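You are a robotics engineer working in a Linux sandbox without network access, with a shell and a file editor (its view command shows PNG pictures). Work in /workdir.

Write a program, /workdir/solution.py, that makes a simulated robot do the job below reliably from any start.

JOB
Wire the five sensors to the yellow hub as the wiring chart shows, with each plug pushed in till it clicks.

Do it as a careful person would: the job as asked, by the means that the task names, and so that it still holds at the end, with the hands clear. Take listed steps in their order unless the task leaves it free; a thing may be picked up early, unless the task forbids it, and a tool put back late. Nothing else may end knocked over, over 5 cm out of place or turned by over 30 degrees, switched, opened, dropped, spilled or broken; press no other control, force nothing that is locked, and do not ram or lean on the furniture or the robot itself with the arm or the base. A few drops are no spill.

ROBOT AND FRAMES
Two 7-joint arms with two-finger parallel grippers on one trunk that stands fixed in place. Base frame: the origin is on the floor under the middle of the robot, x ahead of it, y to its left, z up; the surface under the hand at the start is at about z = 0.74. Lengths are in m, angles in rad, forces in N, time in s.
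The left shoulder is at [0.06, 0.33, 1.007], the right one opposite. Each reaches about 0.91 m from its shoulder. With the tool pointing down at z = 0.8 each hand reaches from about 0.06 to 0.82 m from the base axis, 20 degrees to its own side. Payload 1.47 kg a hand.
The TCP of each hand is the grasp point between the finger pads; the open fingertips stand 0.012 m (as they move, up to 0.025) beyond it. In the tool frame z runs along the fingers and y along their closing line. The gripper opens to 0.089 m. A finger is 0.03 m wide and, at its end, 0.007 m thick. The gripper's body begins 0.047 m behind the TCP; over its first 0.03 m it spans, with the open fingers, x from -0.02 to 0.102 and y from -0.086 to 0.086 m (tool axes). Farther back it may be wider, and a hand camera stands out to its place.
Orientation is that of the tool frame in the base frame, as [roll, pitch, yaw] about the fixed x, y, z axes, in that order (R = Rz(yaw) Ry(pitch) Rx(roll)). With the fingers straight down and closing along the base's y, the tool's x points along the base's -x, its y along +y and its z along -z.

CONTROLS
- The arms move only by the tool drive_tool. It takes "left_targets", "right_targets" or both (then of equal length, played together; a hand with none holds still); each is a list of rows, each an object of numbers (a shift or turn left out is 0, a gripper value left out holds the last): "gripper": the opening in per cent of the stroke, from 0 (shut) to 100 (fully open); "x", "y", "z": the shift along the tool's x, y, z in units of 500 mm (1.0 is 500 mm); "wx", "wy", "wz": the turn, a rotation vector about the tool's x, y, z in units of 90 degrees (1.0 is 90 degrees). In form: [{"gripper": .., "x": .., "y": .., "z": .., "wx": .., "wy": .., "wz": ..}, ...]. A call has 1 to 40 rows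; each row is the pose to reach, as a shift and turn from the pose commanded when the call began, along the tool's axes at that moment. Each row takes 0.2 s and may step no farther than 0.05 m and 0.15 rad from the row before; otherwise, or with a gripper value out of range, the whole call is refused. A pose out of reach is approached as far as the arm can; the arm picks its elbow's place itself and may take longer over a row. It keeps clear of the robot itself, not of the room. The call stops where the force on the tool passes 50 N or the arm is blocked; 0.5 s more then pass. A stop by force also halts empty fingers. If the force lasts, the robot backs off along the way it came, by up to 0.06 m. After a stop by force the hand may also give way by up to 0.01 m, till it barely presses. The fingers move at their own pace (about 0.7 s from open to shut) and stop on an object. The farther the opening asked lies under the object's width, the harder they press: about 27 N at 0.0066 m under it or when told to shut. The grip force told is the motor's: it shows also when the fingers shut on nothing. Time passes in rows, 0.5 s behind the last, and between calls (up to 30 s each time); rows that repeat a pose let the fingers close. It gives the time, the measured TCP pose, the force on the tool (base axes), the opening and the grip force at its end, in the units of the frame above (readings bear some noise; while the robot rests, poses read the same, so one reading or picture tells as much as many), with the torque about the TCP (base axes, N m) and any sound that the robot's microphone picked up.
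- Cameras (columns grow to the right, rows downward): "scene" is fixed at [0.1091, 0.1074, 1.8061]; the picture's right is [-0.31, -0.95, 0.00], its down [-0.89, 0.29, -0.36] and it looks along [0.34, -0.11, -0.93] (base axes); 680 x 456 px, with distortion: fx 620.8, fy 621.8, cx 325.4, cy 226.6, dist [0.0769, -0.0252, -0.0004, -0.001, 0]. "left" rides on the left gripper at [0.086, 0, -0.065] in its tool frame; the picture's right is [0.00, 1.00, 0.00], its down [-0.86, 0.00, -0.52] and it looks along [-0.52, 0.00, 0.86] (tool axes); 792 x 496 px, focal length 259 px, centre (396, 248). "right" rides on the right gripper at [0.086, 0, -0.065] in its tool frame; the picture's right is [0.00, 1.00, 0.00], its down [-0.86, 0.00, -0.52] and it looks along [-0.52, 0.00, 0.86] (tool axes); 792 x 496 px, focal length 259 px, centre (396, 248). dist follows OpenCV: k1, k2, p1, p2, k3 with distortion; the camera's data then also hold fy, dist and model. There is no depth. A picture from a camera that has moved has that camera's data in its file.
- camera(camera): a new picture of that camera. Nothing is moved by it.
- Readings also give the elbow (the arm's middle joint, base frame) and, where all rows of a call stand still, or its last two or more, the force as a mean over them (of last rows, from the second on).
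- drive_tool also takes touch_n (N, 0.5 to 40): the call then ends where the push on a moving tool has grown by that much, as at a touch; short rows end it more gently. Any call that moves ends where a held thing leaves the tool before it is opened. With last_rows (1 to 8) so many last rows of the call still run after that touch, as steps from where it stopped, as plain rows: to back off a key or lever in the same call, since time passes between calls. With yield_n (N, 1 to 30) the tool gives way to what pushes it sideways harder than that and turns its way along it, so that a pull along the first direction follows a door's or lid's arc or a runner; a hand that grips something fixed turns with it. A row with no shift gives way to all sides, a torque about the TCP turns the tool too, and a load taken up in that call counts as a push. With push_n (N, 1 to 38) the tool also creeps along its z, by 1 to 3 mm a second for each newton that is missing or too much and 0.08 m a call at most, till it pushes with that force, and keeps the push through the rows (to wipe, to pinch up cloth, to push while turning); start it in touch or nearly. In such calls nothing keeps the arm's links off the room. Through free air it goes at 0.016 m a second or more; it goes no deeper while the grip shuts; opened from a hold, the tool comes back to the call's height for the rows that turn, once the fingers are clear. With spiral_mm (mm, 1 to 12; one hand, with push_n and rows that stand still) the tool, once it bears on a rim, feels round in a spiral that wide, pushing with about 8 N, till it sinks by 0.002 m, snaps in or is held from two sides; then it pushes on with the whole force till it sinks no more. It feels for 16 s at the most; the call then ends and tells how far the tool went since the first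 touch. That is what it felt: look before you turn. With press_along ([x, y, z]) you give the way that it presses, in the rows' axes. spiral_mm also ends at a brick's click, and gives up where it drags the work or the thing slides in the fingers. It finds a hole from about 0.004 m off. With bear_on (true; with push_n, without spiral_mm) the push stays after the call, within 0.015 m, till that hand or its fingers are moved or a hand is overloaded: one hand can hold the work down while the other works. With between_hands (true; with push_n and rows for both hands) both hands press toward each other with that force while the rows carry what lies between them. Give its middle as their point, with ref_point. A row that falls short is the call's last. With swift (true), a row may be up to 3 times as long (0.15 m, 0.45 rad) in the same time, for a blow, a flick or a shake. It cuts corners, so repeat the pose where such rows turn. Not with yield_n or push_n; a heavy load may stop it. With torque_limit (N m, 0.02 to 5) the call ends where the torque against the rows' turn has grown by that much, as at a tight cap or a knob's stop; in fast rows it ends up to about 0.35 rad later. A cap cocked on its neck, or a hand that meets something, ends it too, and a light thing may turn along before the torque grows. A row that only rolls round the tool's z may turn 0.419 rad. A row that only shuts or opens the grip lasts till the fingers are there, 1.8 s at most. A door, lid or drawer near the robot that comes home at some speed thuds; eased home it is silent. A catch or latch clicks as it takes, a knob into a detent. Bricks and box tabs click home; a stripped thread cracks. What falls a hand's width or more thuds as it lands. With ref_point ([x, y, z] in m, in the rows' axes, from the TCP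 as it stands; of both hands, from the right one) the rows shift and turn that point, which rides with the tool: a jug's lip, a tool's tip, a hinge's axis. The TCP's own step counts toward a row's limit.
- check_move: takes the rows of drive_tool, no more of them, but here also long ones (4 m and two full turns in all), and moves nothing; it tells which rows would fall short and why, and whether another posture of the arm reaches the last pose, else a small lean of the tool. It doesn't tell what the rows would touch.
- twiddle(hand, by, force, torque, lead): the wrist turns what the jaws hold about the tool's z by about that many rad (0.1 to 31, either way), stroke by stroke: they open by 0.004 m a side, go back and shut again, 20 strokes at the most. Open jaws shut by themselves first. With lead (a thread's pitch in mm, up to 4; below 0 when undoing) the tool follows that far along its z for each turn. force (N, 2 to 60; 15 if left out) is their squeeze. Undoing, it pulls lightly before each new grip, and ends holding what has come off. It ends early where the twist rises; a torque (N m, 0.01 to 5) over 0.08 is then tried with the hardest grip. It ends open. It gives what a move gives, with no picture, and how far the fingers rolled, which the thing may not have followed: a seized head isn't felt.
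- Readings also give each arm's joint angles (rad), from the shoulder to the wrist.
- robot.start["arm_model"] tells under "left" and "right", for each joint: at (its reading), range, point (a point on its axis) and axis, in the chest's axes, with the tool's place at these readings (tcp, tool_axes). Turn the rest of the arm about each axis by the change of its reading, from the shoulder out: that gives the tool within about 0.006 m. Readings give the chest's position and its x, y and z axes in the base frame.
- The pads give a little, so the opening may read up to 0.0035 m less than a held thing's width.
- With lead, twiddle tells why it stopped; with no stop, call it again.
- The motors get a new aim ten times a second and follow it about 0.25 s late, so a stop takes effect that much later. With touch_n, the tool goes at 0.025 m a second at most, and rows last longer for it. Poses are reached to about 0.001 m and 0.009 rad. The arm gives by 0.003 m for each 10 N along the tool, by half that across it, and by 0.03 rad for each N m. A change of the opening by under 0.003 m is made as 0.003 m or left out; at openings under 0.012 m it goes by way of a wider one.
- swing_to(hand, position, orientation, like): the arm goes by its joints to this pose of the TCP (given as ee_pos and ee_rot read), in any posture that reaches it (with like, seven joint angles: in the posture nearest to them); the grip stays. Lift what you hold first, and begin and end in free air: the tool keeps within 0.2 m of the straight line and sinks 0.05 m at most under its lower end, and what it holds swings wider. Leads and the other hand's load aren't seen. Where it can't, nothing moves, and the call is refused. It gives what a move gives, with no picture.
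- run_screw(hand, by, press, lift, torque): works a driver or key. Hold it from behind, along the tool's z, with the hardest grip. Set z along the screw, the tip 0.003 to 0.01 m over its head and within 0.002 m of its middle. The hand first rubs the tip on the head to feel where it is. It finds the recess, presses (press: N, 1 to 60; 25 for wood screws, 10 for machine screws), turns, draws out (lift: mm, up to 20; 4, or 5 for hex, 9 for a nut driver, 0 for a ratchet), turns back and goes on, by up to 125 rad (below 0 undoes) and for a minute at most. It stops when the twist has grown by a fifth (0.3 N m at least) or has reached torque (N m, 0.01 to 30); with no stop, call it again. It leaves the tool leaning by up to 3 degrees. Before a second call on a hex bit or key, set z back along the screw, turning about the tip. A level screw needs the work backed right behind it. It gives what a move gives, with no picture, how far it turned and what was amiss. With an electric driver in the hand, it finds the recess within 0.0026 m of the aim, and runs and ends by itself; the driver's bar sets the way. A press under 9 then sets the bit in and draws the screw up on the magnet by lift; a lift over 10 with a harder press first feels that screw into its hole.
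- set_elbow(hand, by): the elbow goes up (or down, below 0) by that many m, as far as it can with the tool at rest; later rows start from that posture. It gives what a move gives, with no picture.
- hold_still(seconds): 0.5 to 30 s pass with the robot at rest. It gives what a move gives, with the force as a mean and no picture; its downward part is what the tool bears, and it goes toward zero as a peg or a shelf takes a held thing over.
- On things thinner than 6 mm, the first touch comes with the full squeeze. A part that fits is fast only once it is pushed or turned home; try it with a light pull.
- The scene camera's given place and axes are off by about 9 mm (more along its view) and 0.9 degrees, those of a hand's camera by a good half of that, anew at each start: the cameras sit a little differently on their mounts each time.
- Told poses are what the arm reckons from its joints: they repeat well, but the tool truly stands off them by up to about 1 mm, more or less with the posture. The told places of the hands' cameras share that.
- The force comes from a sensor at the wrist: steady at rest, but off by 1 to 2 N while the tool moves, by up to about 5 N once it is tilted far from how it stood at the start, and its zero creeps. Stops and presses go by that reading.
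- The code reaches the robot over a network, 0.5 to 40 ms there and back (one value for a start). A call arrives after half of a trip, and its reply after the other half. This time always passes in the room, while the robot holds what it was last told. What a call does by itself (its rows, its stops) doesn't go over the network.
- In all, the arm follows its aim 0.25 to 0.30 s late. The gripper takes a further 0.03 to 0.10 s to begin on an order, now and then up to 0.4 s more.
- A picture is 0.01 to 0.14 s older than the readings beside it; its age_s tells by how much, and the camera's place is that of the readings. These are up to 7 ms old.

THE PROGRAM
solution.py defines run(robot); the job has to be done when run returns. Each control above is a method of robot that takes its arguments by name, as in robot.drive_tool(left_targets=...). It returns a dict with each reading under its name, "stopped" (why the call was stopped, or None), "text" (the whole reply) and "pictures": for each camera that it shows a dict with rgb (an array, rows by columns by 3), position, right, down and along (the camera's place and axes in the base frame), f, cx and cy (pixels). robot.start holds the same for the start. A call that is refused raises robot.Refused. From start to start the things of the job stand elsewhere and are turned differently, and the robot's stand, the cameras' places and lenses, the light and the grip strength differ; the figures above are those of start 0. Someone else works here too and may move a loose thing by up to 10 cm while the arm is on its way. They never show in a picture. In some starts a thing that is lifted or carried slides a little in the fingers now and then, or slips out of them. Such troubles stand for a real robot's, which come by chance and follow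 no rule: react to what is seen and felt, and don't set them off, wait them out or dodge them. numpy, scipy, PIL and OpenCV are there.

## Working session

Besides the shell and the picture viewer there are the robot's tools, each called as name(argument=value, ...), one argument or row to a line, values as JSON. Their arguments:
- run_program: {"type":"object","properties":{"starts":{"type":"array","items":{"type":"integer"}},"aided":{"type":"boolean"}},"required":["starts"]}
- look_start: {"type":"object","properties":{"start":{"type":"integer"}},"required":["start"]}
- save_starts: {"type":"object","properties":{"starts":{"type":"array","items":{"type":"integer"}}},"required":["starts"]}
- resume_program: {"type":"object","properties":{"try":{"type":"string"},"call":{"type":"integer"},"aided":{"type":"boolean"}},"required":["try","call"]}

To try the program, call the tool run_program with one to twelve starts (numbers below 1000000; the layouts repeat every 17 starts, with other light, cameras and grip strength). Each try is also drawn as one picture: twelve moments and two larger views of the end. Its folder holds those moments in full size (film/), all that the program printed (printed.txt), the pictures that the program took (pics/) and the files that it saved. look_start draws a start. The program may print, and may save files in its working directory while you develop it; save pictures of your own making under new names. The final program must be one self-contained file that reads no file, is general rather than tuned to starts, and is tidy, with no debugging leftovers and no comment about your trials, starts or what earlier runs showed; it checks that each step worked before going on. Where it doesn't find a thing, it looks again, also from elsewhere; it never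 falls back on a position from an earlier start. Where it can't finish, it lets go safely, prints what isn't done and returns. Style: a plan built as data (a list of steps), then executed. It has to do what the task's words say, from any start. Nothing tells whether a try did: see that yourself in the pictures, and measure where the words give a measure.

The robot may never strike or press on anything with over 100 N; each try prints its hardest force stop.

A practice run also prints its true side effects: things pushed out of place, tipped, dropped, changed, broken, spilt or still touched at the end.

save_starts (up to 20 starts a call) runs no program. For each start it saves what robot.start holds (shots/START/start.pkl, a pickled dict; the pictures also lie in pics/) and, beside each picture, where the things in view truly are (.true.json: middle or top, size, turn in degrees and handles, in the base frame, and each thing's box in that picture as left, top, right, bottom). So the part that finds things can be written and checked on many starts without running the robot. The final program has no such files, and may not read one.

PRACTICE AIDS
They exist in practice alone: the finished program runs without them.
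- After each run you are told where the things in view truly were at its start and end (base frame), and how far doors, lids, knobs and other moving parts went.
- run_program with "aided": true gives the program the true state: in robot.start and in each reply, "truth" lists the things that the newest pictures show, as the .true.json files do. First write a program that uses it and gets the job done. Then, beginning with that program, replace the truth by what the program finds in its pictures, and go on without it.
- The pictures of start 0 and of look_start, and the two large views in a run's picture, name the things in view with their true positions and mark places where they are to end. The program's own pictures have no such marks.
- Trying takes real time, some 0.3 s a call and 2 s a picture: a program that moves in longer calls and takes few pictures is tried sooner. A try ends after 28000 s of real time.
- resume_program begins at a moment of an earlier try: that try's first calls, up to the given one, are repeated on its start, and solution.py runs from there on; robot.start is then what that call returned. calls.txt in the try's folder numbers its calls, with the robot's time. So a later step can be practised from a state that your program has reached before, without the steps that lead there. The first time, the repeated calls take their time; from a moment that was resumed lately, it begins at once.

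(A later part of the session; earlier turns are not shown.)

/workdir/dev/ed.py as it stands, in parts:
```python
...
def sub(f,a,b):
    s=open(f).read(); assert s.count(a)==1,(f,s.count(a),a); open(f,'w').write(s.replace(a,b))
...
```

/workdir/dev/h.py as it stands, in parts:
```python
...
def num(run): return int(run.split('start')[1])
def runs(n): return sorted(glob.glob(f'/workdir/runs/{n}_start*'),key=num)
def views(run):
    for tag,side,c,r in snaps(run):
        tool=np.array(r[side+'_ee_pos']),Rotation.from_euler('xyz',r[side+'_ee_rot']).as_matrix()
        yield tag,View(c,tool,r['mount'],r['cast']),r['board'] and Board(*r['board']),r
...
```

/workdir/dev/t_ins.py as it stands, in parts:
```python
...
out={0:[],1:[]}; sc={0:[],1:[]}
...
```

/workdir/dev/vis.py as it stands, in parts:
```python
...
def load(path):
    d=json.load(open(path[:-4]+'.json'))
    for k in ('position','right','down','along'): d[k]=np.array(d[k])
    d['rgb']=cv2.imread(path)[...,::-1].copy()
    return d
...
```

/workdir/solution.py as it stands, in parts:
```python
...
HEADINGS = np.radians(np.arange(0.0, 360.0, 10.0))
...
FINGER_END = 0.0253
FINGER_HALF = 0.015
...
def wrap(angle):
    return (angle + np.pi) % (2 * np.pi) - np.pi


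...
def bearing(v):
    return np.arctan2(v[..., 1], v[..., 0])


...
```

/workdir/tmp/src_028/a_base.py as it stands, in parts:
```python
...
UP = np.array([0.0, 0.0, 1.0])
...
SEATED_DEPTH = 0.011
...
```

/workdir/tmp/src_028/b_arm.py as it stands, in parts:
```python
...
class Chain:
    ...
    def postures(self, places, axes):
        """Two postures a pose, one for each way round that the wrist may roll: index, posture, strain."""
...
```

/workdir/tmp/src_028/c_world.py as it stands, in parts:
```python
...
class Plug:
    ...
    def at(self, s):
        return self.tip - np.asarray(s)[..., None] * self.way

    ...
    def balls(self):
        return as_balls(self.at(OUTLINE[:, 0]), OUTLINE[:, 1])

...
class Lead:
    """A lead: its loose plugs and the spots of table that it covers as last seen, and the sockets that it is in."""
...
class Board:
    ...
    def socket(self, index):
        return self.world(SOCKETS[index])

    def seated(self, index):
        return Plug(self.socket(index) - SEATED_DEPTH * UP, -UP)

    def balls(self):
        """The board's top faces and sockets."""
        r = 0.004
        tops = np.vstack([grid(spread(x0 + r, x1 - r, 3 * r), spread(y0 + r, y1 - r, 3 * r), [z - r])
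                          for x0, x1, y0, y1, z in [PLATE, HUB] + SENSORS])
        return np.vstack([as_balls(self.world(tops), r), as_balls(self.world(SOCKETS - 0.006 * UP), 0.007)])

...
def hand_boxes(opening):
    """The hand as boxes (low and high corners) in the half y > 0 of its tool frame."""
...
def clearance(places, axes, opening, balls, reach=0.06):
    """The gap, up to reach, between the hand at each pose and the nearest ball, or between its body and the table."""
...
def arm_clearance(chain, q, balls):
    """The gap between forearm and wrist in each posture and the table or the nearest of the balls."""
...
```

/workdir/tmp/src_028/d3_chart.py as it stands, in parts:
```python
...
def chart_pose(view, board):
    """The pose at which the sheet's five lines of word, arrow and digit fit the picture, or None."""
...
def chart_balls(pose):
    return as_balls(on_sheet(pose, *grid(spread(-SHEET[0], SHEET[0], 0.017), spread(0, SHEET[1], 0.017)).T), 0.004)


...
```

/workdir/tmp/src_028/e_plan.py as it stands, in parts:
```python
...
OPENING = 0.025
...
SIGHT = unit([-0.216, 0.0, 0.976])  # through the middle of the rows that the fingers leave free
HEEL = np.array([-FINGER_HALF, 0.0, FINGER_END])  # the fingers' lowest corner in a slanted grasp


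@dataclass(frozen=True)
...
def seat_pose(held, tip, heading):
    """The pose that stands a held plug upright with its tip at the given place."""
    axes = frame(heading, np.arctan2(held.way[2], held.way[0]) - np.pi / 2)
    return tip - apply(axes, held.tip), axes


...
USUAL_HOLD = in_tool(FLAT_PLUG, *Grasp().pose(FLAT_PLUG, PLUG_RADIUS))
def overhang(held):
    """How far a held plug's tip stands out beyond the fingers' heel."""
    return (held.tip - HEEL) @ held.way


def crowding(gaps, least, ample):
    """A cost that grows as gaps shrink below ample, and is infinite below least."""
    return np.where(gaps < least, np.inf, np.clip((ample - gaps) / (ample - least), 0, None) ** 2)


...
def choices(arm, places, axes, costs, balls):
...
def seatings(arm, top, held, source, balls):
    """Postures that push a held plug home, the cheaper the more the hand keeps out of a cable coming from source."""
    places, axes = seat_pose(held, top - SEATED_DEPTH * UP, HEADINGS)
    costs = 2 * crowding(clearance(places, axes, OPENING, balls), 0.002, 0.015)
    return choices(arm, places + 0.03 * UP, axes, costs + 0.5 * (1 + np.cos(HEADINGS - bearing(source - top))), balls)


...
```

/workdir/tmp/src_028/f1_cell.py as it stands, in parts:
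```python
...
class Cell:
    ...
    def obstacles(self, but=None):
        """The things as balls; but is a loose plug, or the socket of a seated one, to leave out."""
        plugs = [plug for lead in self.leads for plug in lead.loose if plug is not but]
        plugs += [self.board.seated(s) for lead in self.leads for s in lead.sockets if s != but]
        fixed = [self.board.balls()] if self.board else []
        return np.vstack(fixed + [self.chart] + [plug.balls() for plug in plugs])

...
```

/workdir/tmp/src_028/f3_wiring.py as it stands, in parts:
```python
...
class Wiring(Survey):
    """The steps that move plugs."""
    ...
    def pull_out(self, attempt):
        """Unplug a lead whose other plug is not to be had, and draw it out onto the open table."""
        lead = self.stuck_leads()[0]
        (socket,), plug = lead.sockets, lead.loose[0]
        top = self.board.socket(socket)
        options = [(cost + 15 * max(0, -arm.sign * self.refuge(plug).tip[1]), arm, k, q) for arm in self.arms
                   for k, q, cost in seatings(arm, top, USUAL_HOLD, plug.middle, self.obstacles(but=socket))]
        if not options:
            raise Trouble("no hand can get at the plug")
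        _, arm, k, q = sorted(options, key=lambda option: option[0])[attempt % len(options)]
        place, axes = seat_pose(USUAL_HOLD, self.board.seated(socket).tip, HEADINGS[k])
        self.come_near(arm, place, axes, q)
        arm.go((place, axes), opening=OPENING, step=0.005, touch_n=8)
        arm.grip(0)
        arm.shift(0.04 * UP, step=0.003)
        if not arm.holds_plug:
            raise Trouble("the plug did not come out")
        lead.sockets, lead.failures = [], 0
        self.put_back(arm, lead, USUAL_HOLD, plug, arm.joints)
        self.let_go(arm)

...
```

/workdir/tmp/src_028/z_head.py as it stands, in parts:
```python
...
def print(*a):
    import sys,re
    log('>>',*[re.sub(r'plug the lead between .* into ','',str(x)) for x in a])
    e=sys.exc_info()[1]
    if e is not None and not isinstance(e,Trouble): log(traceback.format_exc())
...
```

View /workdir/tmp/a.png

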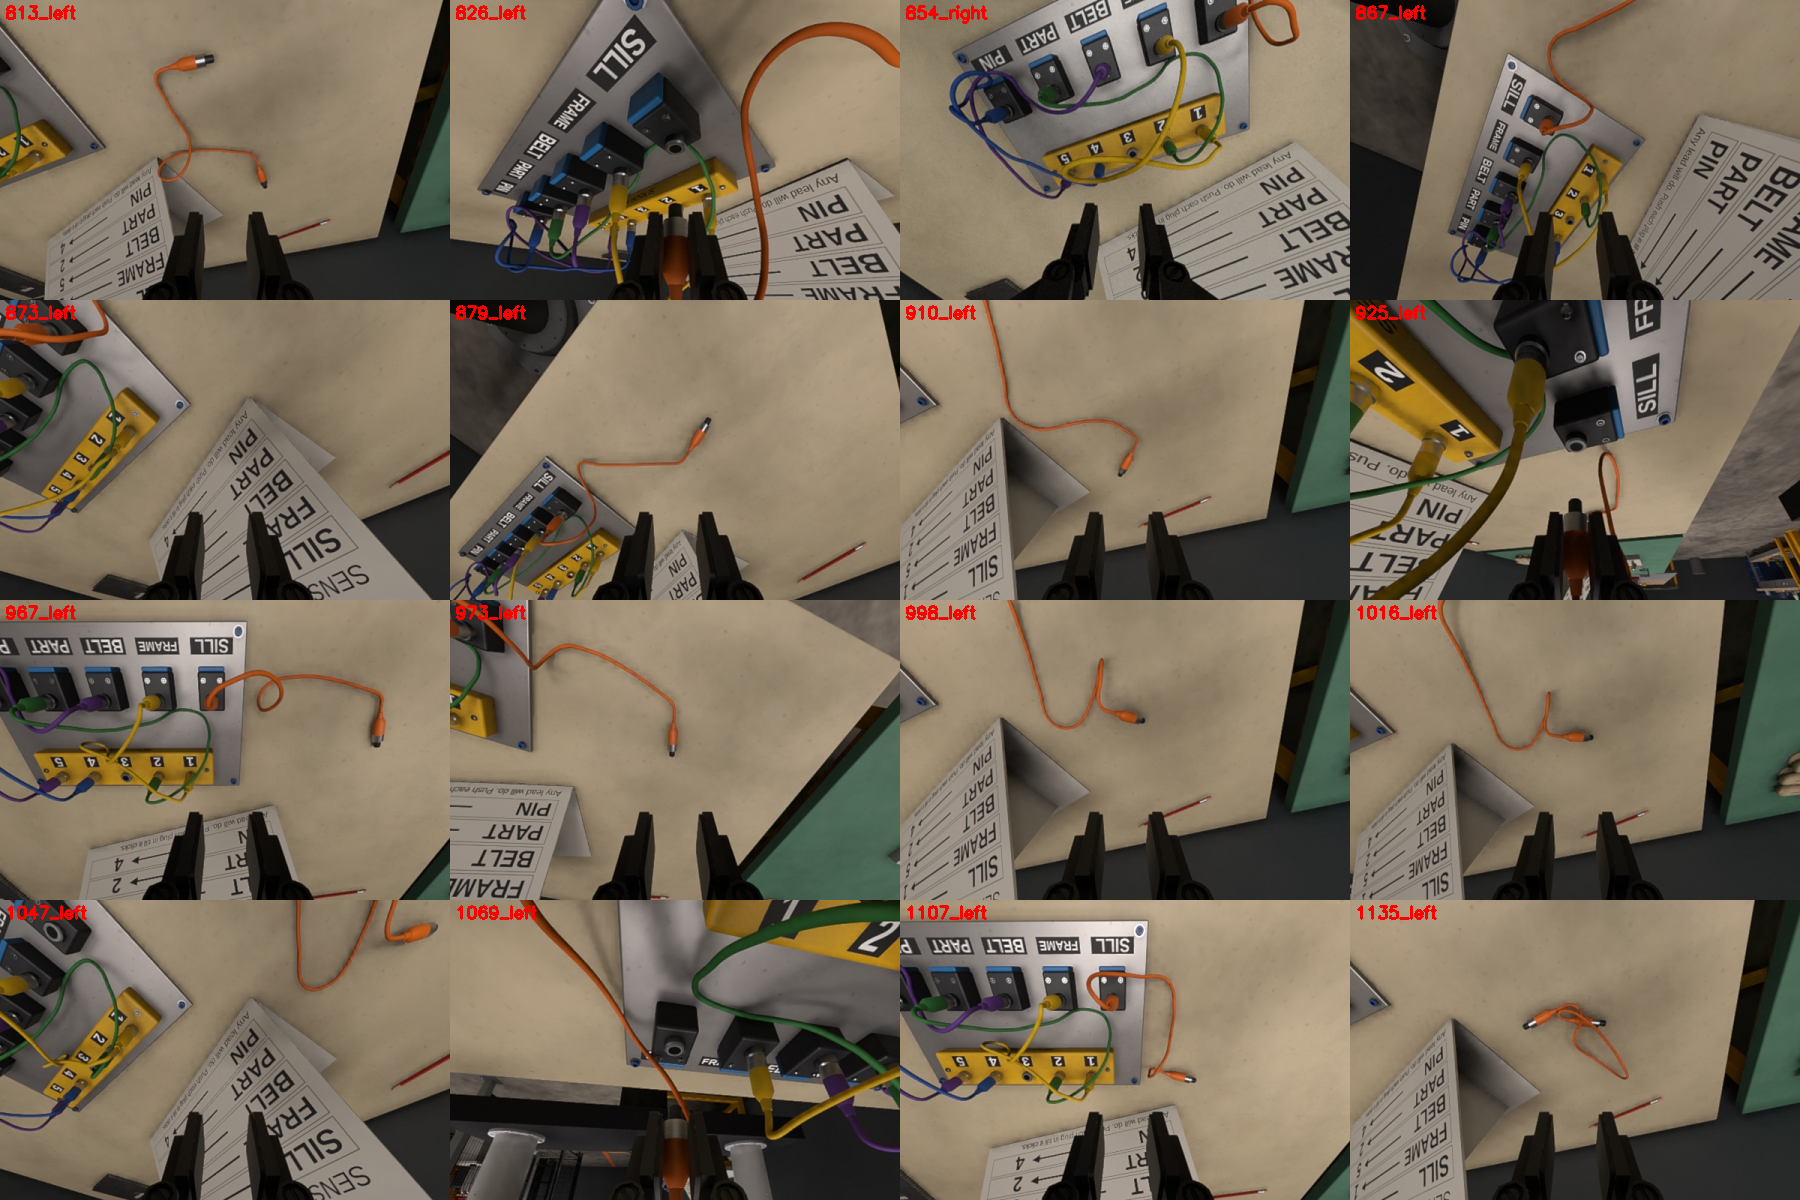

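```bash
cd /workdir; cat dev/src/b_arm.py dev/src/a_base.py; sed -n 1,79p dev/src/d3_chart.py | grep -n "def chart_balls" -A14; ls dev; ls runs | grep -E "^02[2-7]" | tr '\n' ' '
```

```text
# ---------------------------------------------------------------- arms

class Chain:
    """Kinematics of one arm, for many postures at once."""

    REST = np.array([0.5, 0.3, -0.3, 1.7, 0.0, 1.3, 0.0])
    STIFFNESS = np.array([0.3, 0.1, 0.6, 0.0, 0.3, 0.05, 0.0])
    MARGIN_LOW = np.array([0.4, 0.4, 0.4, 1.05, 0.4, 0.4, 0.35])
    MARGIN_HIGH = np.array([0.4, 0.4, 0.4, 0.4, 0.4, 0.4, 0.35])

    def __init__(self, start, side):
        model, self.sign = start["arm_model"][side], 1 if side == "left" else -1
        chest, origin = np.array(start["chest axes"], float).T, np.array(start["chest position"], float)
        self.at = np.array(model["at"])
        self.low, self.high = np.array(model["range"]).T
        self.points = np.array(model["point"]) @ chest.T + origin
        self.axes = unit(np.array(model["axis"]) @ chest.T)
        self.tcp = chest @ model["tcp"] + origin
        self.tool = Rotation.from_matrix(chest @ np.array(model["tool_axes"]).T).as_matrix()
        self.skew = np.array([np.cross(np.eye(3), axis) for axis in self.axes])

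    def forward(self, q):
        """Tool place, tool axes, joint places and joint axes."""
        d = np.atleast_2d(q) - self.at
        rot, shift = np.tile(np.eye(3), (len(d), 1, 1)), np.zeros((len(d), 3))
        points, axes = np.empty((2, len(d), 7, 3))
        s, c = np.sin(d)[..., None, None], 1 - np.cos(d)[..., None, None]
        for i, skew in enumerate(self.skew):
            points[:, i], axes[:, i] = rot @ self.points[i] + shift, rot @ self.axes[i]
            rot = rot @ (np.eye(3) + s[:, i] * skew + c[:, i] * (skew @ skew))
            shift = points[:, i] - rot @ self.points[i]
        return rot @ self.tcp + shift, rot @ self.tool, points, axes

    def excess(self, q):
        return q - np.clip(q, self.low + self.MARGIN_LOW, self.high - self.MARGIN_HIGH)

    def solve(self, places, axes, seeds, rounds=32):
        """Postures that reach the poses, and their strain (infinite where a pose is out of reach)."""
        q = np.array(np.broadcast_to(seeds, (len(places), 7)), float)
        for k in range(rounds):
            tcp, tool, points, hinges = self.forward(q)
            twist = Rotation.from_matrix(axes @ tool.transpose(0, 2, 1)).as_rotvec()
            miss = np.hstack([places - tcp, 0.2 * twist])
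            columns = np.concatenate([np.cross(hinges, tcp[:, None] - points), 0.2 * hinges], 2)
            jacobian = columns.transpose(0, 2, 1)
            pull = (0.4 * self.STIFFNESS * (self.REST - q) - self.excess(q)) * (k < rounds - 6)
            rest = (miss - apply(jacobian, pull))[..., None]
            step = pull + (columns @ np.linalg.solve(jacobian @ columns + 2e-4 * np.eye(6), rest))[..., 0]
            step *= np.minimum(1, 0.4 / (np.abs(step).max(1, keepdims=True) + 1e-9))
            q = np.clip(q + step, self.low + 0.08, self.high - 0.08)
        strain = (self.STIFFNESS * (q - self.REST) ** 2 + 12 * self.excess(q) ** 2).sum(1)
        return q, np.where(np.linalg.norm(miss, axis=1) < 0.001, strain, np.inf)

    def within_reach(self, places, axes, seeds):
        """The places, drawn toward the shoulder as far as it takes to keep the elbow bent, and their postures."""
        for _ in range(12):
            q = self.solve(places, axes, seeds)[0]
            stretched = q[:, 3:4] < 0.8
            if not stretched.any():
                break
            places = places + 0.012 * stretched * unit((self.points[1] - places) * [1, 1, 0])
        return places, q

    def postures(self, places, axes):
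        """Two postures a pose, one for each way round that the wrist may roll: index, posture, strain."""
        index = np.repeat(np.arange(len(places)), 2)
        seeds = np.tile(self.REST, (len(index), 1))
        seeds[:, 6] = np.tile([-2.2, 2.2], len(places))
        q, strain = self.solve(places[index], axes[index], seeds)
        keep = np.isfinite(strain)
        keep[1::2] &= ~keep[::2] | (np.abs(q[1::2] - q[::2]).max(1) > 0.5)
        return index[keep], q[keep], strain[keep]

    def heading(self, q):
        """The tool's heading in each posture, counted on through the whole turns of the wrist."""
        roll = self.sign * np.atleast_2d(q)[:, 6]
        return roll + wrap(angles(self.forward(q)[1])[0] - roll)


class Arm:
    """One arm with its gripper."""

    def __init__(self, robot, side, readings, sounds):
        self.robot, self.side, self.readings, self.sounds = robot, side, readings, sounds
        self.chain = Chain(robot.start, side)
        self.sign = self.chain.sign
        self.mount = np.zeros(6)
        self.cast = table_cast(View(robot.start["pictures"][side]))

    def read(self, name):
        return np.array(self.readings[f"{self.side}_{name}"], float)

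    @property
    def place(self):
        return self.read("ee_pos")

    @property
    def axes(self):
        return Rotation.from_euler("xyz", self.read("ee_rot")).as_matrix()

    @property
    def joints(self):
        return self.read("joint angles")

    def call(self, control, **arguments):
        try:
            reply = getattr(self.robot, control)(**arguments)
        except self.robot.Refused as refusal:
            raise Trouble(f"{control} was refused: {refusal}") from None
        self.readings.update(reply)
        self.sounds.update(re.findall(r"\w+", str(reply.get("heard") or "")))
        return reply

    def send(self, rows, **options):
        return self.call("drive_tool", **{f"{self.side}_targets": rows}, **options)

    def drive(self, *poses, step=0.04, swivel=0.13, opening=None, **options):
        """Go through (place, axes) poses in straight lines. Returns why it stopped early, or None."""
        path, place, axes = [], self.place, self.axes
        for goal, goal_axes in poses:
            twist = Rotation.from_matrix(axes.T @ goal_axes).as_rotvec()
            count = int(max(np.linalg.norm(goal - place) / step, np.linalg.norm(twist) / swivel)) + 1
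            path += [(place + (goal - place) * t, axes @ turn(twist * t)) for t in np.arange(1, count + 1) / count]
            place, axes = goal, goal_axes
        for first in range(0, len(path), 40):
            origin, inverse = self.place, self.axes.T
            rows = []
            for place, axes in path[first:first + 40]:
                twist = Rotation.from_matrix(inverse @ axes).as_rotvec()
                values = np.r_[inverse @ (place - origin) / 0.5, twist / (np.pi / 2)]
                rows.append(dict(zip(("x", "y", "z", "wx", "wy", "wz"), values.tolist())))
            if opening is not None:
                rows[0]["gripper"] = 100 * opening / STROKE
            stopped = self.send(rows, **options)["stopped"]
            if stopped:
                return stopped
        return None

    def go(self, *poses, **options):
        """Like drive, but the last pose has to be reached."""
        stopped = self.drive(*poses, **options)
        if np.linalg.norm(self.place - poses[-1][0]) > 0.006:
            raise Trouble(f"the {self.side} hand fell short ({stopped})")

    def shift(self, *offsets, **options):
        return self.drive(*[(self.place + offset, self.axes) for offset in offsets], **options)

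    def swing(self, q):
        (place,), (axes,), _, _ = self.chain.forward(q)
        self.call("swing_to", hand=self.side, position=place.tolist(), like=q.tolist(),
                  orientation=Rotation.from_matrix(axes).as_euler("xyz").tolist())
        if np.linalg.norm(self.place - place) > 0.015:
            raise Trouble(f"the {self.side} arm did not finish its swing")

    def grip(self, opening):
        self.send([{"gripper": 100 * opening / STROKE}])

    @property
    def holds_something(self):
        return self.read("width") > 0.001 and self.read("gripper_force") > 0.7

    @property
    def holds_plug(self):
        return self.holds_something and 0.011 < self.read("width") < 0.0175


"""Wire five sensors to the yellow hub as the wiring chart shows.

Every hand pose used here keeps the closing line level, so it is given by a place, a heading (where
the hand camera stands, seen from the fingers) and a lean (fingers toward the camera's side if > 0).
"""
import re
from collections import Counter
from contextlib import suppress
from dataclasses import dataclass, field, replace
from functools import cached_property, partial

import cv2
import numpy as np
from scipy.ndimage import gaussian_filter1d, map_coordinates
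from scipy.optimize import least_squares, linear_sum_assignment
from scipy.spatial import KDTree
from scipy.spatial.transform import Rotation

UP = np.array([0.0, 0.0, 1.0])
TABLE = 0.74
HEADINGS = np.radians(np.arange(0.0, 360.0, 10.0))

# The plug, measured from its tip.
PLUG_RADIUS = 0.0075
NUT = (0.011, 0.023)
OUTLINE = np.array([(4, 4.5), (9, 4.5), (17, 7.5), (23, 7.5), (29, 7.5), (35, 7.5), (41, 7.5), (50, 3)]) / 1000  # as balls
SEATED_DEPTH = 0.011

# The board in its own frame: the origin lies under the middle port, x points away from the robot.
ROW = np.arange(2.0, -3.0, -1.0)
SOCKETS = np.array([(-0.1097, 0.068 * k, 0.788) for k in ROW] + [(0.0, 0.05 * k, 0.7835) for k in ROW])
LABELS = np.array([(-0.1685, 0.068 * k, 0.7487) for k in ROW] + [(-0.0228, 0.05 * k, 0.7746) for k in ROW])
LABEL_HALVES = [(0.009, 0.0265)] * 5 + [(0.009, 0.0095)] * 5
PLATE = (-0.194, 0.035, -0.18, 0.18, 0.7485)
HUB = (-0.038, 0.016, -0.133, 0.133, 0.775)
TABLE_EDGE = -0.263
SENSORS = [(-0.146, -0.095, y - 0.016, y + 0.016, 0.781) for y in SOCKETS[:5, 1]]

# The hand in its tool frame.
STROKE = 0.089
FINGER_END = 0.0253
FINGER_HALF = 0.015


class Trouble(Exception):
    """A move or a check did not work out."""


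class OutOfReach(Trouble):
    """A plug cannot be found or got at."""


def unit(v):
    v = np.asarray(v, float)
    return v / np.linalg.norm(v, axis=-1, keepdims=True)


def turn(vector):
    return Rotation.from_rotvec(vector).as_matrix()


def wrap(angle):
    return (angle + np.pi) % (2 * np.pi) - np.pi


def level(heading):
    """The level unit vector of a heading."""
    return np.stack([np.cos(heading), np.sin(heading), np.zeros_like(heading)], -1)


def bearing(v):
    return np.arctan2(v[..., 1], v[..., 0])


def frame(heading, lean):
    """The tool's axes as columns."""
    heading, lean = np.broadcast_arrays(np.asarray(heading, float), np.asarray(lean, float))
    ahead, s, c = level(heading), np.sin(lean)[..., None], np.cos(lean)[..., None]
    x, z = c * ahead + s * UP, s * ahead - c * UP
    return np.stack([x, np.cross(z, x), z], -1)


def angles(axes):
    """Heading and lean of the tool's axes."""
    return wrap(bearing(axes[..., 1]) + np.pi / 2), np.arctan2(axes[..., 2, 0], -axes[..., 2, 2])


def apply(axes, v):
    return np.einsum("...ij,...j->...i", axes, v)


def grid(*ranges):
    return np.stack(np.meshgrid(*ranges, indexing="ij"), -1).reshape(-1, len(ranges))


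def spread(low, high, step):
    return np.linspace(low, high, int(np.ceil((high - low) / step)) + 1)


def climb(score, start, steps, halvings=4):
    """Pattern search: the parameters near start with the best score, and that score."""
    best, steps = np.array(start, float), np.array(steps, float)
    moves = grid(*[[0, -1, 1] if step else [0] for step in steps])
    for _ in range(60):
        scores = score(best + moves * steps)
        best += moves[scores.argmax()] * steps
        if scores.argmax() == 0:
            steps, halvings = steps / 2, halvings - 1
            if halvings < 0:
                break
    return best, scores.max()


43:def chart_balls(pose):
44-    return as_balls(on_sheet(pose, *grid(spread(-SHEET[0], SHEET[0], 0.017), spread(0, SHEET[1], 0.017)).T), 0.004)
45-
46-
47-def lettering(strokes):
48-    """The writing in a picture of strokes, cut to its box and brought to a standard size, level and contrast."""
49-    count, parts, stats, _ = cv2.connectedComponentsWithStats((strokes > 0.5 * np.percentile(strokes, 99)).astype(np.uint8))
50-    tall = np.flatnonzero((stats[:, 3] > 0.42 * len(strokes)) & (stats[:, 3] < len(strokes)) & (np.arange(count) > 0))
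51-    x, y, width, height = cv2.boundingRect(np.isin(parts, tall).astype(np.uint8))
52-    if not width:
53-        return np.zeros(24 * 96)
54-    image = cv2.GaussianBlur(cv2.resize(strokes[y:y + height, x:x + width], (96, 24)), (0, 0), 1.2).ravel()
55-    return unit(image - image.mean())
56-
57-
build.sh
cal.pkl
cal2.pkl
ds.py
ed.py
ev.py
f.sh
h.py
kin.py
lg.sh
lib0.py
old_f_steps.py
src
t_c14.py
t_cal.py
t_col.py
t_dry.py
t_edge.py
t_fing.py
t_fp.py
t_held.py
t_hov.py
t_hub.py
t_ins.py
t_lay.py
t_model.py
t_p.py
t_pick.py
t_q.py
t_r3.py
t_reach.py
t_seat.py
t_set.py
t_sock.py
t_twin.py
t_v1.py
t_v2.py
t_v3.py
t_v4.py
t_v5.py
t_x.py
vis.py
z_exp.py
z_ins.py
z_pos.py
022_start51 022_start53 022_start54 022_start57 022_start60 022_start61 022_start62 022_start63 022_start64 022_start65 022_start66 022_start67 023_start51 024_start51 025_start57 026_start107 026_start108 026_start109 026_start110 026_start111 026_start112 026_start113 026_start114 026_start115 026_start116 026_start117 026_start118 027_start112 
```

```bash
cd /workdir/dev; cat t_seat.py; cat t_dry.py | head -50; sed -n 1,45p src/d3_chart.py; cat ds.py; ls ../shots
```

```text
from h import *
R=[]
for run in runs('020'):
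    L=[l for l in open(run+'/log.txt') if l.startswith('  pic')]
    ns=[int(l.split()[1]) for l in L if 'look_twice<g' in l or 'look_twice<inspect' in l]
    for n in ns:
        vs=[pic(os.path.basename(run),k) for k in (n-1,n)]; B=vs[0].board
        T=[t for v in vs for t in v.r['truth'] if t['name'].endswith('plug')]; o=[]
        for s,name in {6:'gr',3:'gr',9:'pu',2:'pu',0:'or',7:'or',5:'ye',1:'ye',4:'bl',8:'bl'}.items():
            p=B.seated(s); t=min(T,key=lambda t:np.linalg.norm(t['centre']-p.at(0.0235))); full=np.linalg.norm(t['centre']-p.at(0.0235))<0.006
            hue=np.radians([h for k,h in HUES.items() if k.startswith(t['name'][:2] if full else name)][0])
            pts=p.at(np.linspace(0.026,0.04,6))
            sc=[float(v.sample(v.coloured(hue),pts).mean()) if v.shows(pts).all() else -1 for v in vs]
            hole=[int(socket_hole(v,B.socket(s),0.3) is not None) for v in vs]
            R.append((full,max(sc),min(sc)))
            if not full or max(sc)<0.7: o.append(f"{s}{'F' if full else 'E'}{np.round(sc,2)}{hole}")
        print(num(run),n,*o)
R=np.array(R); print(np.percentile(R[R[:,0]==1,1],[0,2,10,50]),np.percentile(R[R[:,0]==0,1],[50,90,100]))
from h import *
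class R: pass
for r in runs('013'):
    V=list(views(r)); i=num(r)%17
    rb=R(); rb.start=pickle.load(open(f'../shots/{i}/start.pkl','rb')); c=Wiring(rb); t=time.time()
    c.board=V[-1][2]; c.chart=chart_balls(chart_pose(V[0][1],c.board)); c.ports=[7,5,9,6,8]
    for k,(_,v,_,_) in enumerate(V[-2:]):
        for l in leads_in(v,c.board):
            if (c.board.local(l.loose[0].tip)[1]>0)==k: c.leads.append(l); l.spots=covered_spots([v],l.hue,c.board)
    out=[]; t=time.time()
    for s in wiring_plan(c):
        if s.action==c.choose_lead:
            w=s.arguments[0]; c.choose_lead(w,0)
            try:
                x=c.best_route(w,w.sockets[0]); out.append(f"{w.sockets}{x.arm.side[0]}{x.cost:.1f}"+(f"(s{np.degrees(x.slant):.0f} f{int(x.flipped)} {x.taker.side[0]} h{np.degrees(bearing(x.stage.way))%360:.0f} d{np.linalg.norm(x.stage.middle-x.plug.middle):.2f})" if x.stage else ''))
            except Trouble as e: out.append(str(e))
            w.lead.sockets=list(w.sockets); w.lead.loose=[]; w.lead.spots=w.lead.spots[:0]
    print(i,*out,f'{time.time()-t:.0f}s')
# ---------------------------------------------------------------- finding and reading the chart

SHEET = (0.21, 0.316)  # half its width, and its length up the slope
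SHEET_LEAN = np.radians(34)
LINES = 0.0485 + 0.0395 * np.arange(5)


def on_sheet(pose, across, upward):
    """Points of the sheet; its pose is the x and y of the middle of its lower edge, and its yaw."""
    pose = np.asarray(pose)[..., None, :]
    back, foot = level(pose[..., 2]), pose * [1, 1, 0] + TABLE * UP
    slope = back * np.sin(SHEET_LEAN) + UP * np.cos(SHEET_LEAN)
    return foot + np.asarray(across)[:, None] * np.cross(back, UP) + np.asarray(upward)[:, None] * slope


def ink(image, size):
    """How much darker each pixel is than the paper around it."""
    return 1 - (image + 10) / (cv2.morphologyEx(image, cv2.MORPH_CLOSE, np.ones((size, size))) + 10)


def chart_pose(view, board):
    """The pose at which the sheet's five lines of word, arrow and digit fit the picture, or None."""
    shaft = spread(-0.045, 0.075, 0.03)
    groups = [(shaft, [0], 1), (shaft, [-0.011, 0.011], -1), ([0.086], [-0.002, 0.002], 0.3), ([0.108, 0.155], [0], -0.4),
              ([0.122, 0.13], [-0.008, 0.008], 0.3), ([-0.17, -0.155, -0.14], [-0.006, 0.006], 0.3), ([-0.062], [0], -0.2)]
    marks = [(x, line + dy, weight / len(xs) / len(dys) / 5) for xs, dys, weight in groups
             for x in xs for dy in dys for line in LINES]
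    marks += [(x, line, -0.2 / len(shaft)) for x in shaft for line in (2 * LINES[0] - LINES[1], 2 * LINES[4] - LINES[3])]
    across, upward, weights = np.array(marks).T
    dark = ink(view.red, 11)
    poses = [board.x, board.y, board.yaw] + grid(spread(0.02, 0.36, 0.005), spread(-0.27, 0.27, 0.02), spread(-0.7, 0.7, 0.05))

    def score(blur):
        image = cv2.GaussianBlur(dark, (0, 0), blur)
        return lambda poses: view.sample(image, on_sheet(poses, across, upward)) @ weights

    fine = score(1.0)
    fits = [climb(fine, pose, [0.003, 0.008, 0.03]) for pose in poses[np.argsort(-score(2.0)(poses))[:100]]]
    pose, match = max(fits, key=lambda fit: fit[1])
    return pose if match > 0.2 else None


def chart_balls(pose):
    return as_balls(on_sheet(pose, *grid(spread(-SHEET[0], SHEET[0], 0.017), spread(0, SHEET[1], 0.017)).T), 0.004)

from vis import *
def snaps(run):
    """pairs of (tag, side, picture, readings) of a run folder"""
    S=sorted(glob.glob(run+'/snap*.pkl')); F=sorted(f for f in glob.glob(run+'/pics/*.png') if 'scene' not in f and '/000_' not in f)
    for s,f in zip(S,F):
        tag,side,c,r=pickle.load(open(s,'rb')); p=load(f)
        assert np.allclose(p['position'],c['position'],atol=1e-3)
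        yield tag,side,dict(c,rgb=p['rgb']),r
0
1
10
11
12
13
14
15
16
2
3
4
5
6
7
8
9
```

```bash
cd /workdir/dev; cat > t_full.py <<'E'
from h import *
class R: pass
LAY={}
for r in runs('013'):
    V=list(views(r)); i=num(r)%17
    b=V[-1][2]; LAY[i]=(b,chart_pose(V[0][1],b))
pickle.dump({i:((b.x,b.y,b.yaw),p) for i,(b,p) in LAY.items()},open('lay.pkl','wb'))
E
python3 t_full.py; cat > t_full2.py <<'E'
from h import *
class R: pass
LAY=pickle.load(open('lay.pkl','rb'))
def job(i):
    rb=R(); rb.start=pickle.load(open(f'../shots/{i}/start.pkl','rb')); c=Wiring(rb)
    c.board=Board(*LAY[i][0]); c.chart=chart_balls(LAY[i][1]); c.ports=[7,5,9,6,8]
    return c
if __name__=='__main__':
  for i in sorted(LAY):
    c=job(i); out=[]
    for s in range(10):
        c.leads=[Lead(0,[],sockets=[k for k in range(10) if k!=s])]
        top=c.board.socket(s)
        n=[len(set(seatings(a,top,USUAL_HOLD,top+[0,.2,0],c.obstacles()).index)) for a in c.arms]
        out.append(f'{n[0]:2d}/{n[1]:2d}')
    print(f'{i:2d}',np.round(LAY[i][0],2),np.round(LAY[i][1]-LAY[i][0],2),' '.join(out))
E
python3 t_full2.py
```

```text
 0 [ 0.54 -0.05  0.  ] [ 0.12 -0.04 -0.04] 28/28 26/26 23/23 20/26 16/28 19/ 9  6/ 6  2/ 7  2/ 9  3/19
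 1 [0.59 0.   0.  ] [0.21 0.07 0.07] 28/17 26/21 23/23 21/26 17/28 15/ 3  4/ 1  1/ 1  1/ 4  3/15
 2 [ 0.59 -0.15  0.  ] [ 0.14 -0.11  0.27] 28/28 23/26 18/23 15/26 11/28 12/10  2/ 5  0/ 7  1/ 9  1/19
 3 [0.69 0.   0.  ] [ 0.17 -0.03  0.02] 28/14 25/18 19/19 18/25 14/28 10/ 1  2/ 1  0/ 0  1/ 2  1/10
 5 [ 0.59 -0.05  0.  ] [0.15 0.   0.09] 28/20 26/26 21/23 19/26 15/28 14/ 5  3/ 3  0/ 2  1/ 5  2/19
 9 [ 0.64 -0.1   0.  ] [ 0.18  0.1  -0.29] 28/20 23/26 19/23 16/26 12/28 11/ 5  2/ 1  0/ 0  1/ 2  1/13
10 [ 0.64 -0.15  0.  ] [0.13 0.05 0.29] 27/25 23/26 17/23 14/26  9/28 10/ 6  2/ 2  0/ 0  1/ 3  0/13
12 [ 0.69 -0.1  -0.  ] [0.16 0.09 0.12] 24/18 23/21 18/22 14/26 10/29  9/ 3  2/ 1  0/ 0  1/ 2  0/10
14 [ 0.74 -0.15 -0.  ] [ 0.17 -0.09 -0.34] 21/18 18/20 12/20  9/26  5/26  6/ 3  1/ 1  0/ 0  0/ 2  0/ 8
16 [ 0.59 -0.1  -0.  ] [ 0.1   0.05 -0.14] 28/28 26/26 19/23 17/26 13/28 13/ 8  2/ 4  0/ 0  1/ 3  1/11
```

```bash
cd /workdir/dev; cat > t_full3.py <<'E'
from t_full2 import *
for i in (10,3,14,16):
    c=job(i); s=7
    c.leads=[Lead(0,[],sockets=[k for k in range(10) if k!=s])]
    top=c.board.socket(s); H=np.radians(np.arange(60,301,5.))
    places,axes=seat_pose(USUAL_HOLD,top-SEATED_DEPTH*UP,H)
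    print('layout',i); print('head ',*[f'{h:4.0f}' for h in np.degrees(H)])
    groups=dict(board=c.board.balls(),chart=c.chart,ports=np.vstack([c.board.seated(k).balls() for k in (5,6,8,9)]),sens=np.vstack([c.board.seated(k).balls() for k in range(5)]))
    for n,b in groups.items():
        if i==10 or n=='chart': print(f'{n:5s}',*[f'{g*1e3:4.0f}' for g in clearance(places,axes,OPENING,b)])
    for a in c.arms:
        idx,q,st=a.chain.postures(places+0.03*UP,axes); S=np.full(len(H),99.); np.minimum.at(S,idx,st)
        A=np.full(len(H),-99.); np.maximum.at(A,idx,arm_clearance(a.chain,q,c.obstacles())*1e3)
        print(f'{a.side:5s}',*[f'{g:4.1f}' for g in S])
E
python3 t_full3.py
```

```text
layout 10
head    60   65   70   75   80   85   90   95  100  105  110  115  120  125  130  135  140  145  150  155  160  165  170  175  180  185  190  195  200  205  210  215  220  225  230  235  240  245  250  255  260  265  270  275  280  285  290  295  300
board   10   10   10   10   10   10   10   10   10   10   10   10   10   10   10   10   10   10   10   10   10   10   10   10   10   10   10   10   10   10   10   10   10   10   10   10   10   10   10   10   10   10   10   10   10   10   10   10   10
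chart   60   60   60   60   60   60   60   60   60   60   60   60   60   60   60   60   60   60   60   60   60   60   60   60   60   60   60   60   60   60   60   60   60   60   60   60   60   60   60   60   60   60   60   60   60   60   60   60   60
ports   -3   -2   -0    1    2    1    0    1    2    1   -0   -2   -3   -3   -4   -2    1    4    6    8   10   12   13   14   15   14   13   12   10    8    6    4    1   -2   -4   -3   -3   -2   -0    1    2    1    0    1    2    1   -0   -2   -3
sens    60   60   60   56   51   46   43   41   40   41   36   28   23   24   13    2   -8   -8   -8   -8   -1    1   -7   -8   -8   -8   -7    1   -1   -8   -8   -8   -8    2   13   23   23   27   36   41   40   41   43   46   51   56   60   60   60
left  99.0 99.0  3.0  0.7  0.3  0.2  0.2  0.2  0.2  0.2  0.2  0.2  0.2  0.2  0.1  0.2  0.4  0.4  0.2  0.1  0.1  0.1  0.1  0.1  0.1  0.1  0.1  0.2  0.2  0.4  1.7 99.0 99.0 99.0 99.0 99.0 99.0 99.0 99.0 99.0 99.0 99.0 99.0 99.0 99.0 99.0 99.0 99.0 99.0
right 99.0  3.1  0.8  0.2  0.1  0.1  0.1  0.1  0.1  0.1  0.1  0.1  0.1  0.1  0.1  0.1  0.1  0.1  0.2  0.2  0.2  0.2  0.2  0.1  0.1  0.1  0.2  0.3  0.2  0.2  0.3  0.3  0.3  0.3  0.3  0.3  0.3  0.3  0.3  0.3  0.2  0.2  0.2  0.2  0.2  0.2  0.2  0.2  0.2
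layout 3
head    60   65   70   75   80   85   90   95  100  105  110  115  120  125  130  135  140  145  150  155  160  165  170  175  180  185  190  195  200  205  210  215  220  225  230  235  240  245  250  255  260  265  270  275  280  285  290  295  300
chart   60   60   60   60   60   60   60   60   60   60   60   60   60   60   60   60   60   60   60   60   60   60   60   60   60   60   60   60   60   60   60   60   60   60   60   60   60   60   60   60   60   60   60   60   60   60   60   60   60
left  99.0  3.9  0.8  0.3  0.2  0.2  0.2  0.2  0.2  0.2  0.2  0.2  0.2  0.2  0.2  0.2  0.2  0.1  0.2  0.4  0.2  0.1  0.1  0.1  0.1  0.1  0.1  0.1  0.1  0.1  0.1  0.1  0.1  0.1  0.1  0.6  3.5 99.0 99.0 99.0 99.0 99.0 99.0 99.0 99.0 99.0 99.0 99.0 99.0
right 99.0 99.0 99.0 99.0 99.0 99.0 99.0 99.0 99.0 99.0 99.0 99.0  3.7  0.6  0.1  0.1  0.1  0.1  0.1  0.1  0.1  0.1  0.1  0.1  0.1  0.1  0.1  0.1  0.2  0.4  0.2  0.1  0.2  0.2  0.2  0.2  0.2  0.2  0.2  0.2  0.2  0.2  0.2  0.2  0.2  0.3  0.8  4.0 99.0
layout 14
head    60   65   70   75   80   85   90   95  100  105  110  115  120  125  130  135  140  145  150  155  160  165  170  175  180  185  190  195  200  205  210  215  220  225  230  235  240  245  250  255  260  265  270  275  280  285  290  295  300
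chart   60   60   60   60   60   60   60   60   60   60   60   60   60   60   60   60   60   60   60   60   60   60   60   60   60   60   60   60   60   60   60   60   60   60   60   60   60   60   60   60   60   60   60   60   60   60   60   60   60
left  99.0 99.0 99.0 99.0 99.0 99.0 99.0 99.0 99.0 99.0 99.0  2.8  1.3  0.7  0.5  0.4  0.6  1.0  1.0  0.6  0.4  0.6  1.1  2.6 99.0 99.0 99.0 99.0 99.0 99.0 99.0 99.0 99.0 99.0 99.0 99.0 99.0 99.0 99.0 99.0 99.0 99.0 99.0 99.0 99.0 99.0 99.0 99.0 99.0
right 99.0 99.0 99.0 99.0 99.0 99.0 99.0 99.0 99.0  2.9  0.5  0.1  0.1  0.1  0.1  0.1  0.1  0.1  0.1  0.1  0.1  0.1  0.1  0.1  0.1  0.2  0.4  0.2  0.1  0.2  0.2  0.2  0.2  0.2  0.2  0.2  0.2  0.2  0.2  0.2  0.2  0.2  0.2  0.3  0.9  3.9 99.0 99.0 99.0
layout 16
head    60   65   70   75   80   85   90   95  100  105  110  115  120  125  130  135  140  145  150  155  160  165  170  175  180  185  190  195  200  205  210  215  220  225  230  235  240  245  250  255  260  265  270  275  280  285  290  295  300
chart   52   59   60   60   60   60   60   60   60   60   60   60   60   60   60   60   60   60   60   60   60   60   60   60   60   60   60   60   60   60   60   60   60   60   60   60   60   60   60   60   60   60   60   60   58   50   43   35   29
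left   0.2  0.2  0.2  0.2  0.2  0.2  0.2  0.2  0.2  0.2  0.2  0.2  0.2  0.2  0.2  0.2  0.3  0.3  0.2  0.1  0.1  0.1  0.2  0.2  0.2  0.2  0.2  0.2  0.2  0.2  0.2  0.2  0.2  0.2  0.2  0.7  3.9 99.0 99.0 99.0 99.0 99.0 99.0 99.0 99.0 99.0 99.0 99.0 99.0
right  0.6  0.2  0.1  0.1  0.1  0.1  0.1  0.1  0.1  0.1  0.1  0.1  0.1  0.1  0.1  0.1  0.2  0.2  0.2  0.2  0.2  0.2  0.2  0.2  0.2  0.2  0.1  0.1  0.3  0.2  0.2  0.3  0.3  0.3  0.3  0.3  0.3  0.3  0.3  0.3  0.3  0.2  0.2  0.2  0.2  0.2  0.2  0.2  0.2
```

```bash
cd /workdir/dev; cat > t_full4.py <<'E'
from t_full2 import *
c=job(10); s=7; top=c.board.socket(s)
print(USUAL_HOLD, overhang(USUAL_HOLD))
for hd in (60,80,90,100,110,120,130,140,163):
    place,axes=seat_pose(USUAL_HOLD,top-SEATED_DEPTH*UP,np.radians(hd)); out=[]
    B=hand_boxes(OPENING)
    for k in range(10):
        if k==s: continue
        b=c.board.seated(k).balls(); l=(b[:,:3]-place)@axes; l[:,1]=abs(l[:,1])
        d=np.linalg.norm(l[:,None]-np.clip(l[:,None],B[:,0],B[:,1]),axis=2)-b[:,3:]
        i,j=np.unravel_index(d.argmin(),d.shape)
        if d.min()<0.012: out.append(f'sock{k} ball{i} box{j} {d.min()*1e3:.1f} local{np.round(l[i]*1e3)}')
    print(hd,np.round(place-top,3),*out)
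E
python3 t_full4.py
```

```text
Plug(tip=array([0.005, 0.   , 0.045]), way=array([0.5  , 0.   , 0.866]), hue=0.0, match=1.0) 0.027000000000000003
60 [0.009 0.016 0.03 ] sock6 ball7 box3 -3.0 local[ 17.  25. -20.]
80 [0.003 0.018 0.03 ] sock5 ball6 box7 1.7 local[ 70.  17. -40.] sock6 ball7 box3 1.6 local[ 23.   9. -23.]
90 [0.    0.018 0.03 ] sock5 ball7 box7 0.5 local[ 67.   0. -48.] sock6 ball7 box3 2.3 local[ 23.   0. -23.]
100 [-0.003  0.018  0.03 ] sock5 ball6 box7 1.7 local[ 70.  17. -40.] sock6 ball7 box3 1.6 local[ 23.   9. -23.]
110 [-0.006  0.017  0.03 ] sock5 ball6 box7 11.1 local[ 66.  34. -38.] sock6 ball7 box3 -0.3 local[ 21.  17. -22.]
120 [-0.009  0.016  0.03 ] sock6 ball7 box3 -3.0 local[ 18.  25. -20.]
130 [-0.012  0.014  0.03 ] sock6 ball6 box2 -3.8 local[ 18.  32. -10.]
140 [-0.014  0.012  0.03 ] sock1 ball5 box7 -7.5 local[ 96.  19. -53.] sock6 ball6 box2 1.3 local[12. 38. -7.]
163 [-0.017  0.005  0.03 ] sock1 ball5 box7 5.3 local[ 93.  33. -52.] sock2 ball6 box7 4.9 local[ 73.  32. -47.] sock6 ball6 box2 10.9 local[-3. 48.  2.]
```

```bash
cd /workdir/dev; python3 - <<'E'
from h import *
for run in runs('022')+runs('026'):
    P={}
    for f in sorted(glob.glob(run+'/snap*.pkl')):
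        tag,side,c,r=pickle.load(open(f,'rb'))
        for t in r.get('truth',[]):
            if 'plug' not in t['name'] and 'lead' not in t['name'] and 'cable' not in t['name']: P.setdefault(t['name'],[]).append(t.get('centre') or t.get('top'))
    print(num(run),{n[:14]:round(float(np.ptp(np.array(v),axis=0).max()),3) for n,v in P.items() if np.ptp(np.array(v),axis=0).max()>0.002}, len(P))
print(P.keys())
E
grep -n "HEADINGS" src/[a-g]*_*.py
```

```text
51 {'wiring chart': 0.023} 3
53 {} 1
54 {} 1
57 {'wiring chart': 0.038} 3
60 {} 2
61 {} 2
62 {} 3
63 {} 2
64 {} 4
65 {} 2
66 {} 1
67 {'wiring chart': 0.005} 1
107 {} 3
108 {} 2
109 {} 3
110 {} 3
111 {} 3
112 {} 3
113 {'hinge pin': 0.08} 4
114 {} 3
115 {} 2
116 {} 2
117 {} 2
118 {'wiring chart': 0.005} 1
dict_keys(['wiring chart'])
src/a_base.py:21:HEADINGS = np.radians(np.arange(0.0, 360.0, 10.0))
src/d4_plugs.py:70:    turns = grid(HEADINGS, rises, [-0.004, 0, 0.004])
src/d4_plugs.py:122:                ring = middles[0] + PLUG_RADIUS * level(HEADINGS[::6])
src/e_plan.py:107:    headings, leans = grid(HEADINGS[::2] + heading, np.radians([0, -10, -20, -30, 10]) + lean).T
src/e_plan.py:118:    places, axes = seat_pose(held, top - SEATED_DEPTH * UP, HEADINGS)
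src/e_plan.py:120:    return choices(arm, places + 0.03 * UP, axes, costs + 0.5 * (1 + np.cos(HEADINGS - bearing(source - top))), balls)
src/e_plan.py:149:    cells = grid(spread(nearest, 0.16, 0.04), np.outer([1, -1], spread(0.23, 0.44, 0.03)).ravel(), HEADINGS[::2])
src/f3_wiring.py:261:            costs += np.exp(-(wrap(HEADINGS[seats.index] - used) / 0.6) ** 2)
src/f3_wiring.py:263:        heading = HEADINGS[seats.index[best]]
src/f3_wiring.py:320:        place, axes = seat_pose(USUAL_HOLD, self.board.seated(socket).tip, HEADINGS[k])
```

```bash
cd /workdir/dev; python3 - <<'E'
from h import *
for run,key in (('026_start113','hinge'),('026_start118','chart'),('022_start57','chart'),('022_start51','chart')):
    last=None; print(run)
    for f in sorted(glob.glob('/workdir/runs/'+run+'/snap*.pkl')):
        tag,side,c,r=pickle.load(open(f,'rb'))
        now=sorted((tuple(t.get('centre') or t.get('top')),t.get('yaw')) for t in r.get('truth',[]) if key in t['name'])
        if now and now!=last: print('  ',f[-7:-4],tag,r['clock'],now); last=now
E
```

```text
026_start113
   050 look<look_twice 572.9 [((0.46, 0.94, 0.772), 90.0)]
   051 look_twice<rescan 574.2 [((0.54, 0.94, 0.772), 90.0)]
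026_start118
   001 look<find_chart 5.6 [((0.781, -0.064, 0.873), -98.0)]
   077 look<look_twice 809.9 [((0.786, -0.065, 0.873), -98.0)]
022_start57
   001 look<find_chart 5.5 [((0.924, 0.077, 0.873), -92.0)]
   036 hover<g 237.3 [((0.915, 0.039, 0.873), -88.0)]
022_start51
   001 look<find_chart 5.2 [((0.757, -0.09, 0.873), -92.0)]
   084 pick_up<g 726.0 [((0.758, -0.087, 0.873), -92.0)]
   085 look<look_twice 738.0 [((0.776, -0.08, 0.873), -87.0)]
   088 look<look_twice 759.6 [((0.777, -0.08, 0.873), -87.0)]
   091 look<look_twice 781.2 [((0.78, -0.077, 0.873), -86.0)]
   094 settle<g 806.7 [((0.78, -0.076, 0.873), -86.0)]
```

```bash
cd /workdir/dev; cp ../solution.py ../tmp/solution_028.py; rm -rf ../tmp/srcdir_028; cp -r src ../tmp/srcdir_028
python3 - <<'E'
from ed import *
sub('e_plan.py','''HEEL = np.array([-FINGER_HALF, 0.0, FINGER_END])  # the fingers' lowest corner in a slanted grasp
''','''HEEL = np.array([-FINGER_HALF, 0.0, FINGER_END])  # the fingers' lowest corner in a slanted grasp
SEAT_HEADINGS = np.radians(np.arange(0, 360, 10 / 3))  # fine enough to fit the camera between two seated plugs
''')
sub('e_plan.py','''    places, axes = seat_pose(held, top - SEATED_DEPTH * UP, HEADINGS)
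    costs = 2 * crowding(clearance(places, axes, OPENING, balls), 0.002, 0.015)
    return choices(arm, places + 0.03 * UP, axes, costs + 0.5 * (1 + np.cos(HEADINGS - bearing(source - top))), balls)
''','''    places, axes = seat_pose(held, top - SEATED_DEPTH * UP, SEAT_HEADINGS)
    costs = 2.7 * crowding(clearance(places, axes, OPENING, balls), 0.0, 0.015)
    return choices(arm, places + 0.03 * UP, axes, costs + 0.5 * (1 + np.cos(SEAT_HEADINGS - bearing(source - top))), balls)
''')
sub('f3_wiring.py','wrap(HEADINGS[seats.index] - used)','wrap(SEAT_HEADINGS[seats.index] - used)')
sub('f3_wiring.py','heading = HEADINGS[seats.index[best]]','heading = SEAT_HEADINGS[seats.index[best]]')
sub('f3_wiring.py','self.board.seated(socket).tip, HEADINGS[k])','self.board.seated(socket).tip, SEAT_HEADINGS[k])')
sub('f3_wiring.py','[attempt % len(options)]','[3 * attempt % len(options)]')
E
cat ed.py build.sh; time python3 t_full2.py
```

```text
import os
os.chdir('/workdir/dev/src')
def sub(f,a,b):
    s=open(f).read(); assert s.count(a)==1,(f,s.count(a),a); open(f,'w').write(s.replace(a,b))
def between(f,a,b,new):
    s=open(f).read(); i=s.index(a); j=s.index(b,i+1) if b else len(s); open(f,'w').write(s[:i]+new+s[j:])
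#!/bin/bash
# usage: build.sh tail.py  -> /workdir/solution.py
cd /workdir/dev/src; cat [a-g]*_*.py "$@" > /workdir/solution.py; python3 -m py_compile /workdir/solution.py && wc -l /workdir/solution.py; rm -rf /workdir/__pycache__
 0 [ 0.54 -0.05  0.  ] [ 0.12 -0.04 -0.04] 88/88 80/80 71/71 64/80 52/88 73/43 39/39 28/49 20/51 25/73
 1 [0.59 0.   0.  ] [0.21 0.07 0.07] 88/55 80/67 71/71 67/80 55/88 59/24 33/18 24/24 18/33 24/59
 2 [ 0.59 -0.15  0.  ] [ 0.14 -0.11  0.27] 88/88 70/80 56/71 46/80 37/88 40/47 14/36 13/49 15/51 15/73
 3 [0.69 0.   0.  ] [ 0.17 -0.03  0.02] 88/47 75/55 59/59 55/75 47/88 35/14 15/15 13/13 15/15 14/35
 5 [ 0.59 -0.05  0.  ] [0.15 0.   0.09] 88/64 80/80 65/71 58/79 49/88 56/31 25/25 16/31 15/37 20/73
 9 [ 0.64 -0.1   0.  ] [ 0.18  0.1  -0.29] 88/63 70/80 58/71 49/80 40/88 36/29 14/19 13/24 15/29 13/52
10 [ 0.64 -0.15  0.  ] [0.13 0.05 0.29] 81/79 69/80 52/71 43/80 29/88 33/33 14/25 13/27 11/30  6/52
12 [ 0.69 -0.1  -0.  ] [0.16 0.09 0.12] 75/57 69/65 54/70 44/80 32/88 31/25 15/15 11/16  9/21  5/42
14 [ 0.74 -0.15 -0.  ] [ 0.17 -0.09 -0.34] 63/57 54/63 37/64 27/79 15/81 19/20  5/13  1/13  0/16  0/32
16 [ 0.59 -0.1  -0.  ] [ 0.1   0.05 -0.14] 88/88 80/80 59/71 52/80 43/88 48/39 18/33 13/29 14/34 16/53
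real	0m13.786s
user	0m13.668s
sys	0m0.260s
```

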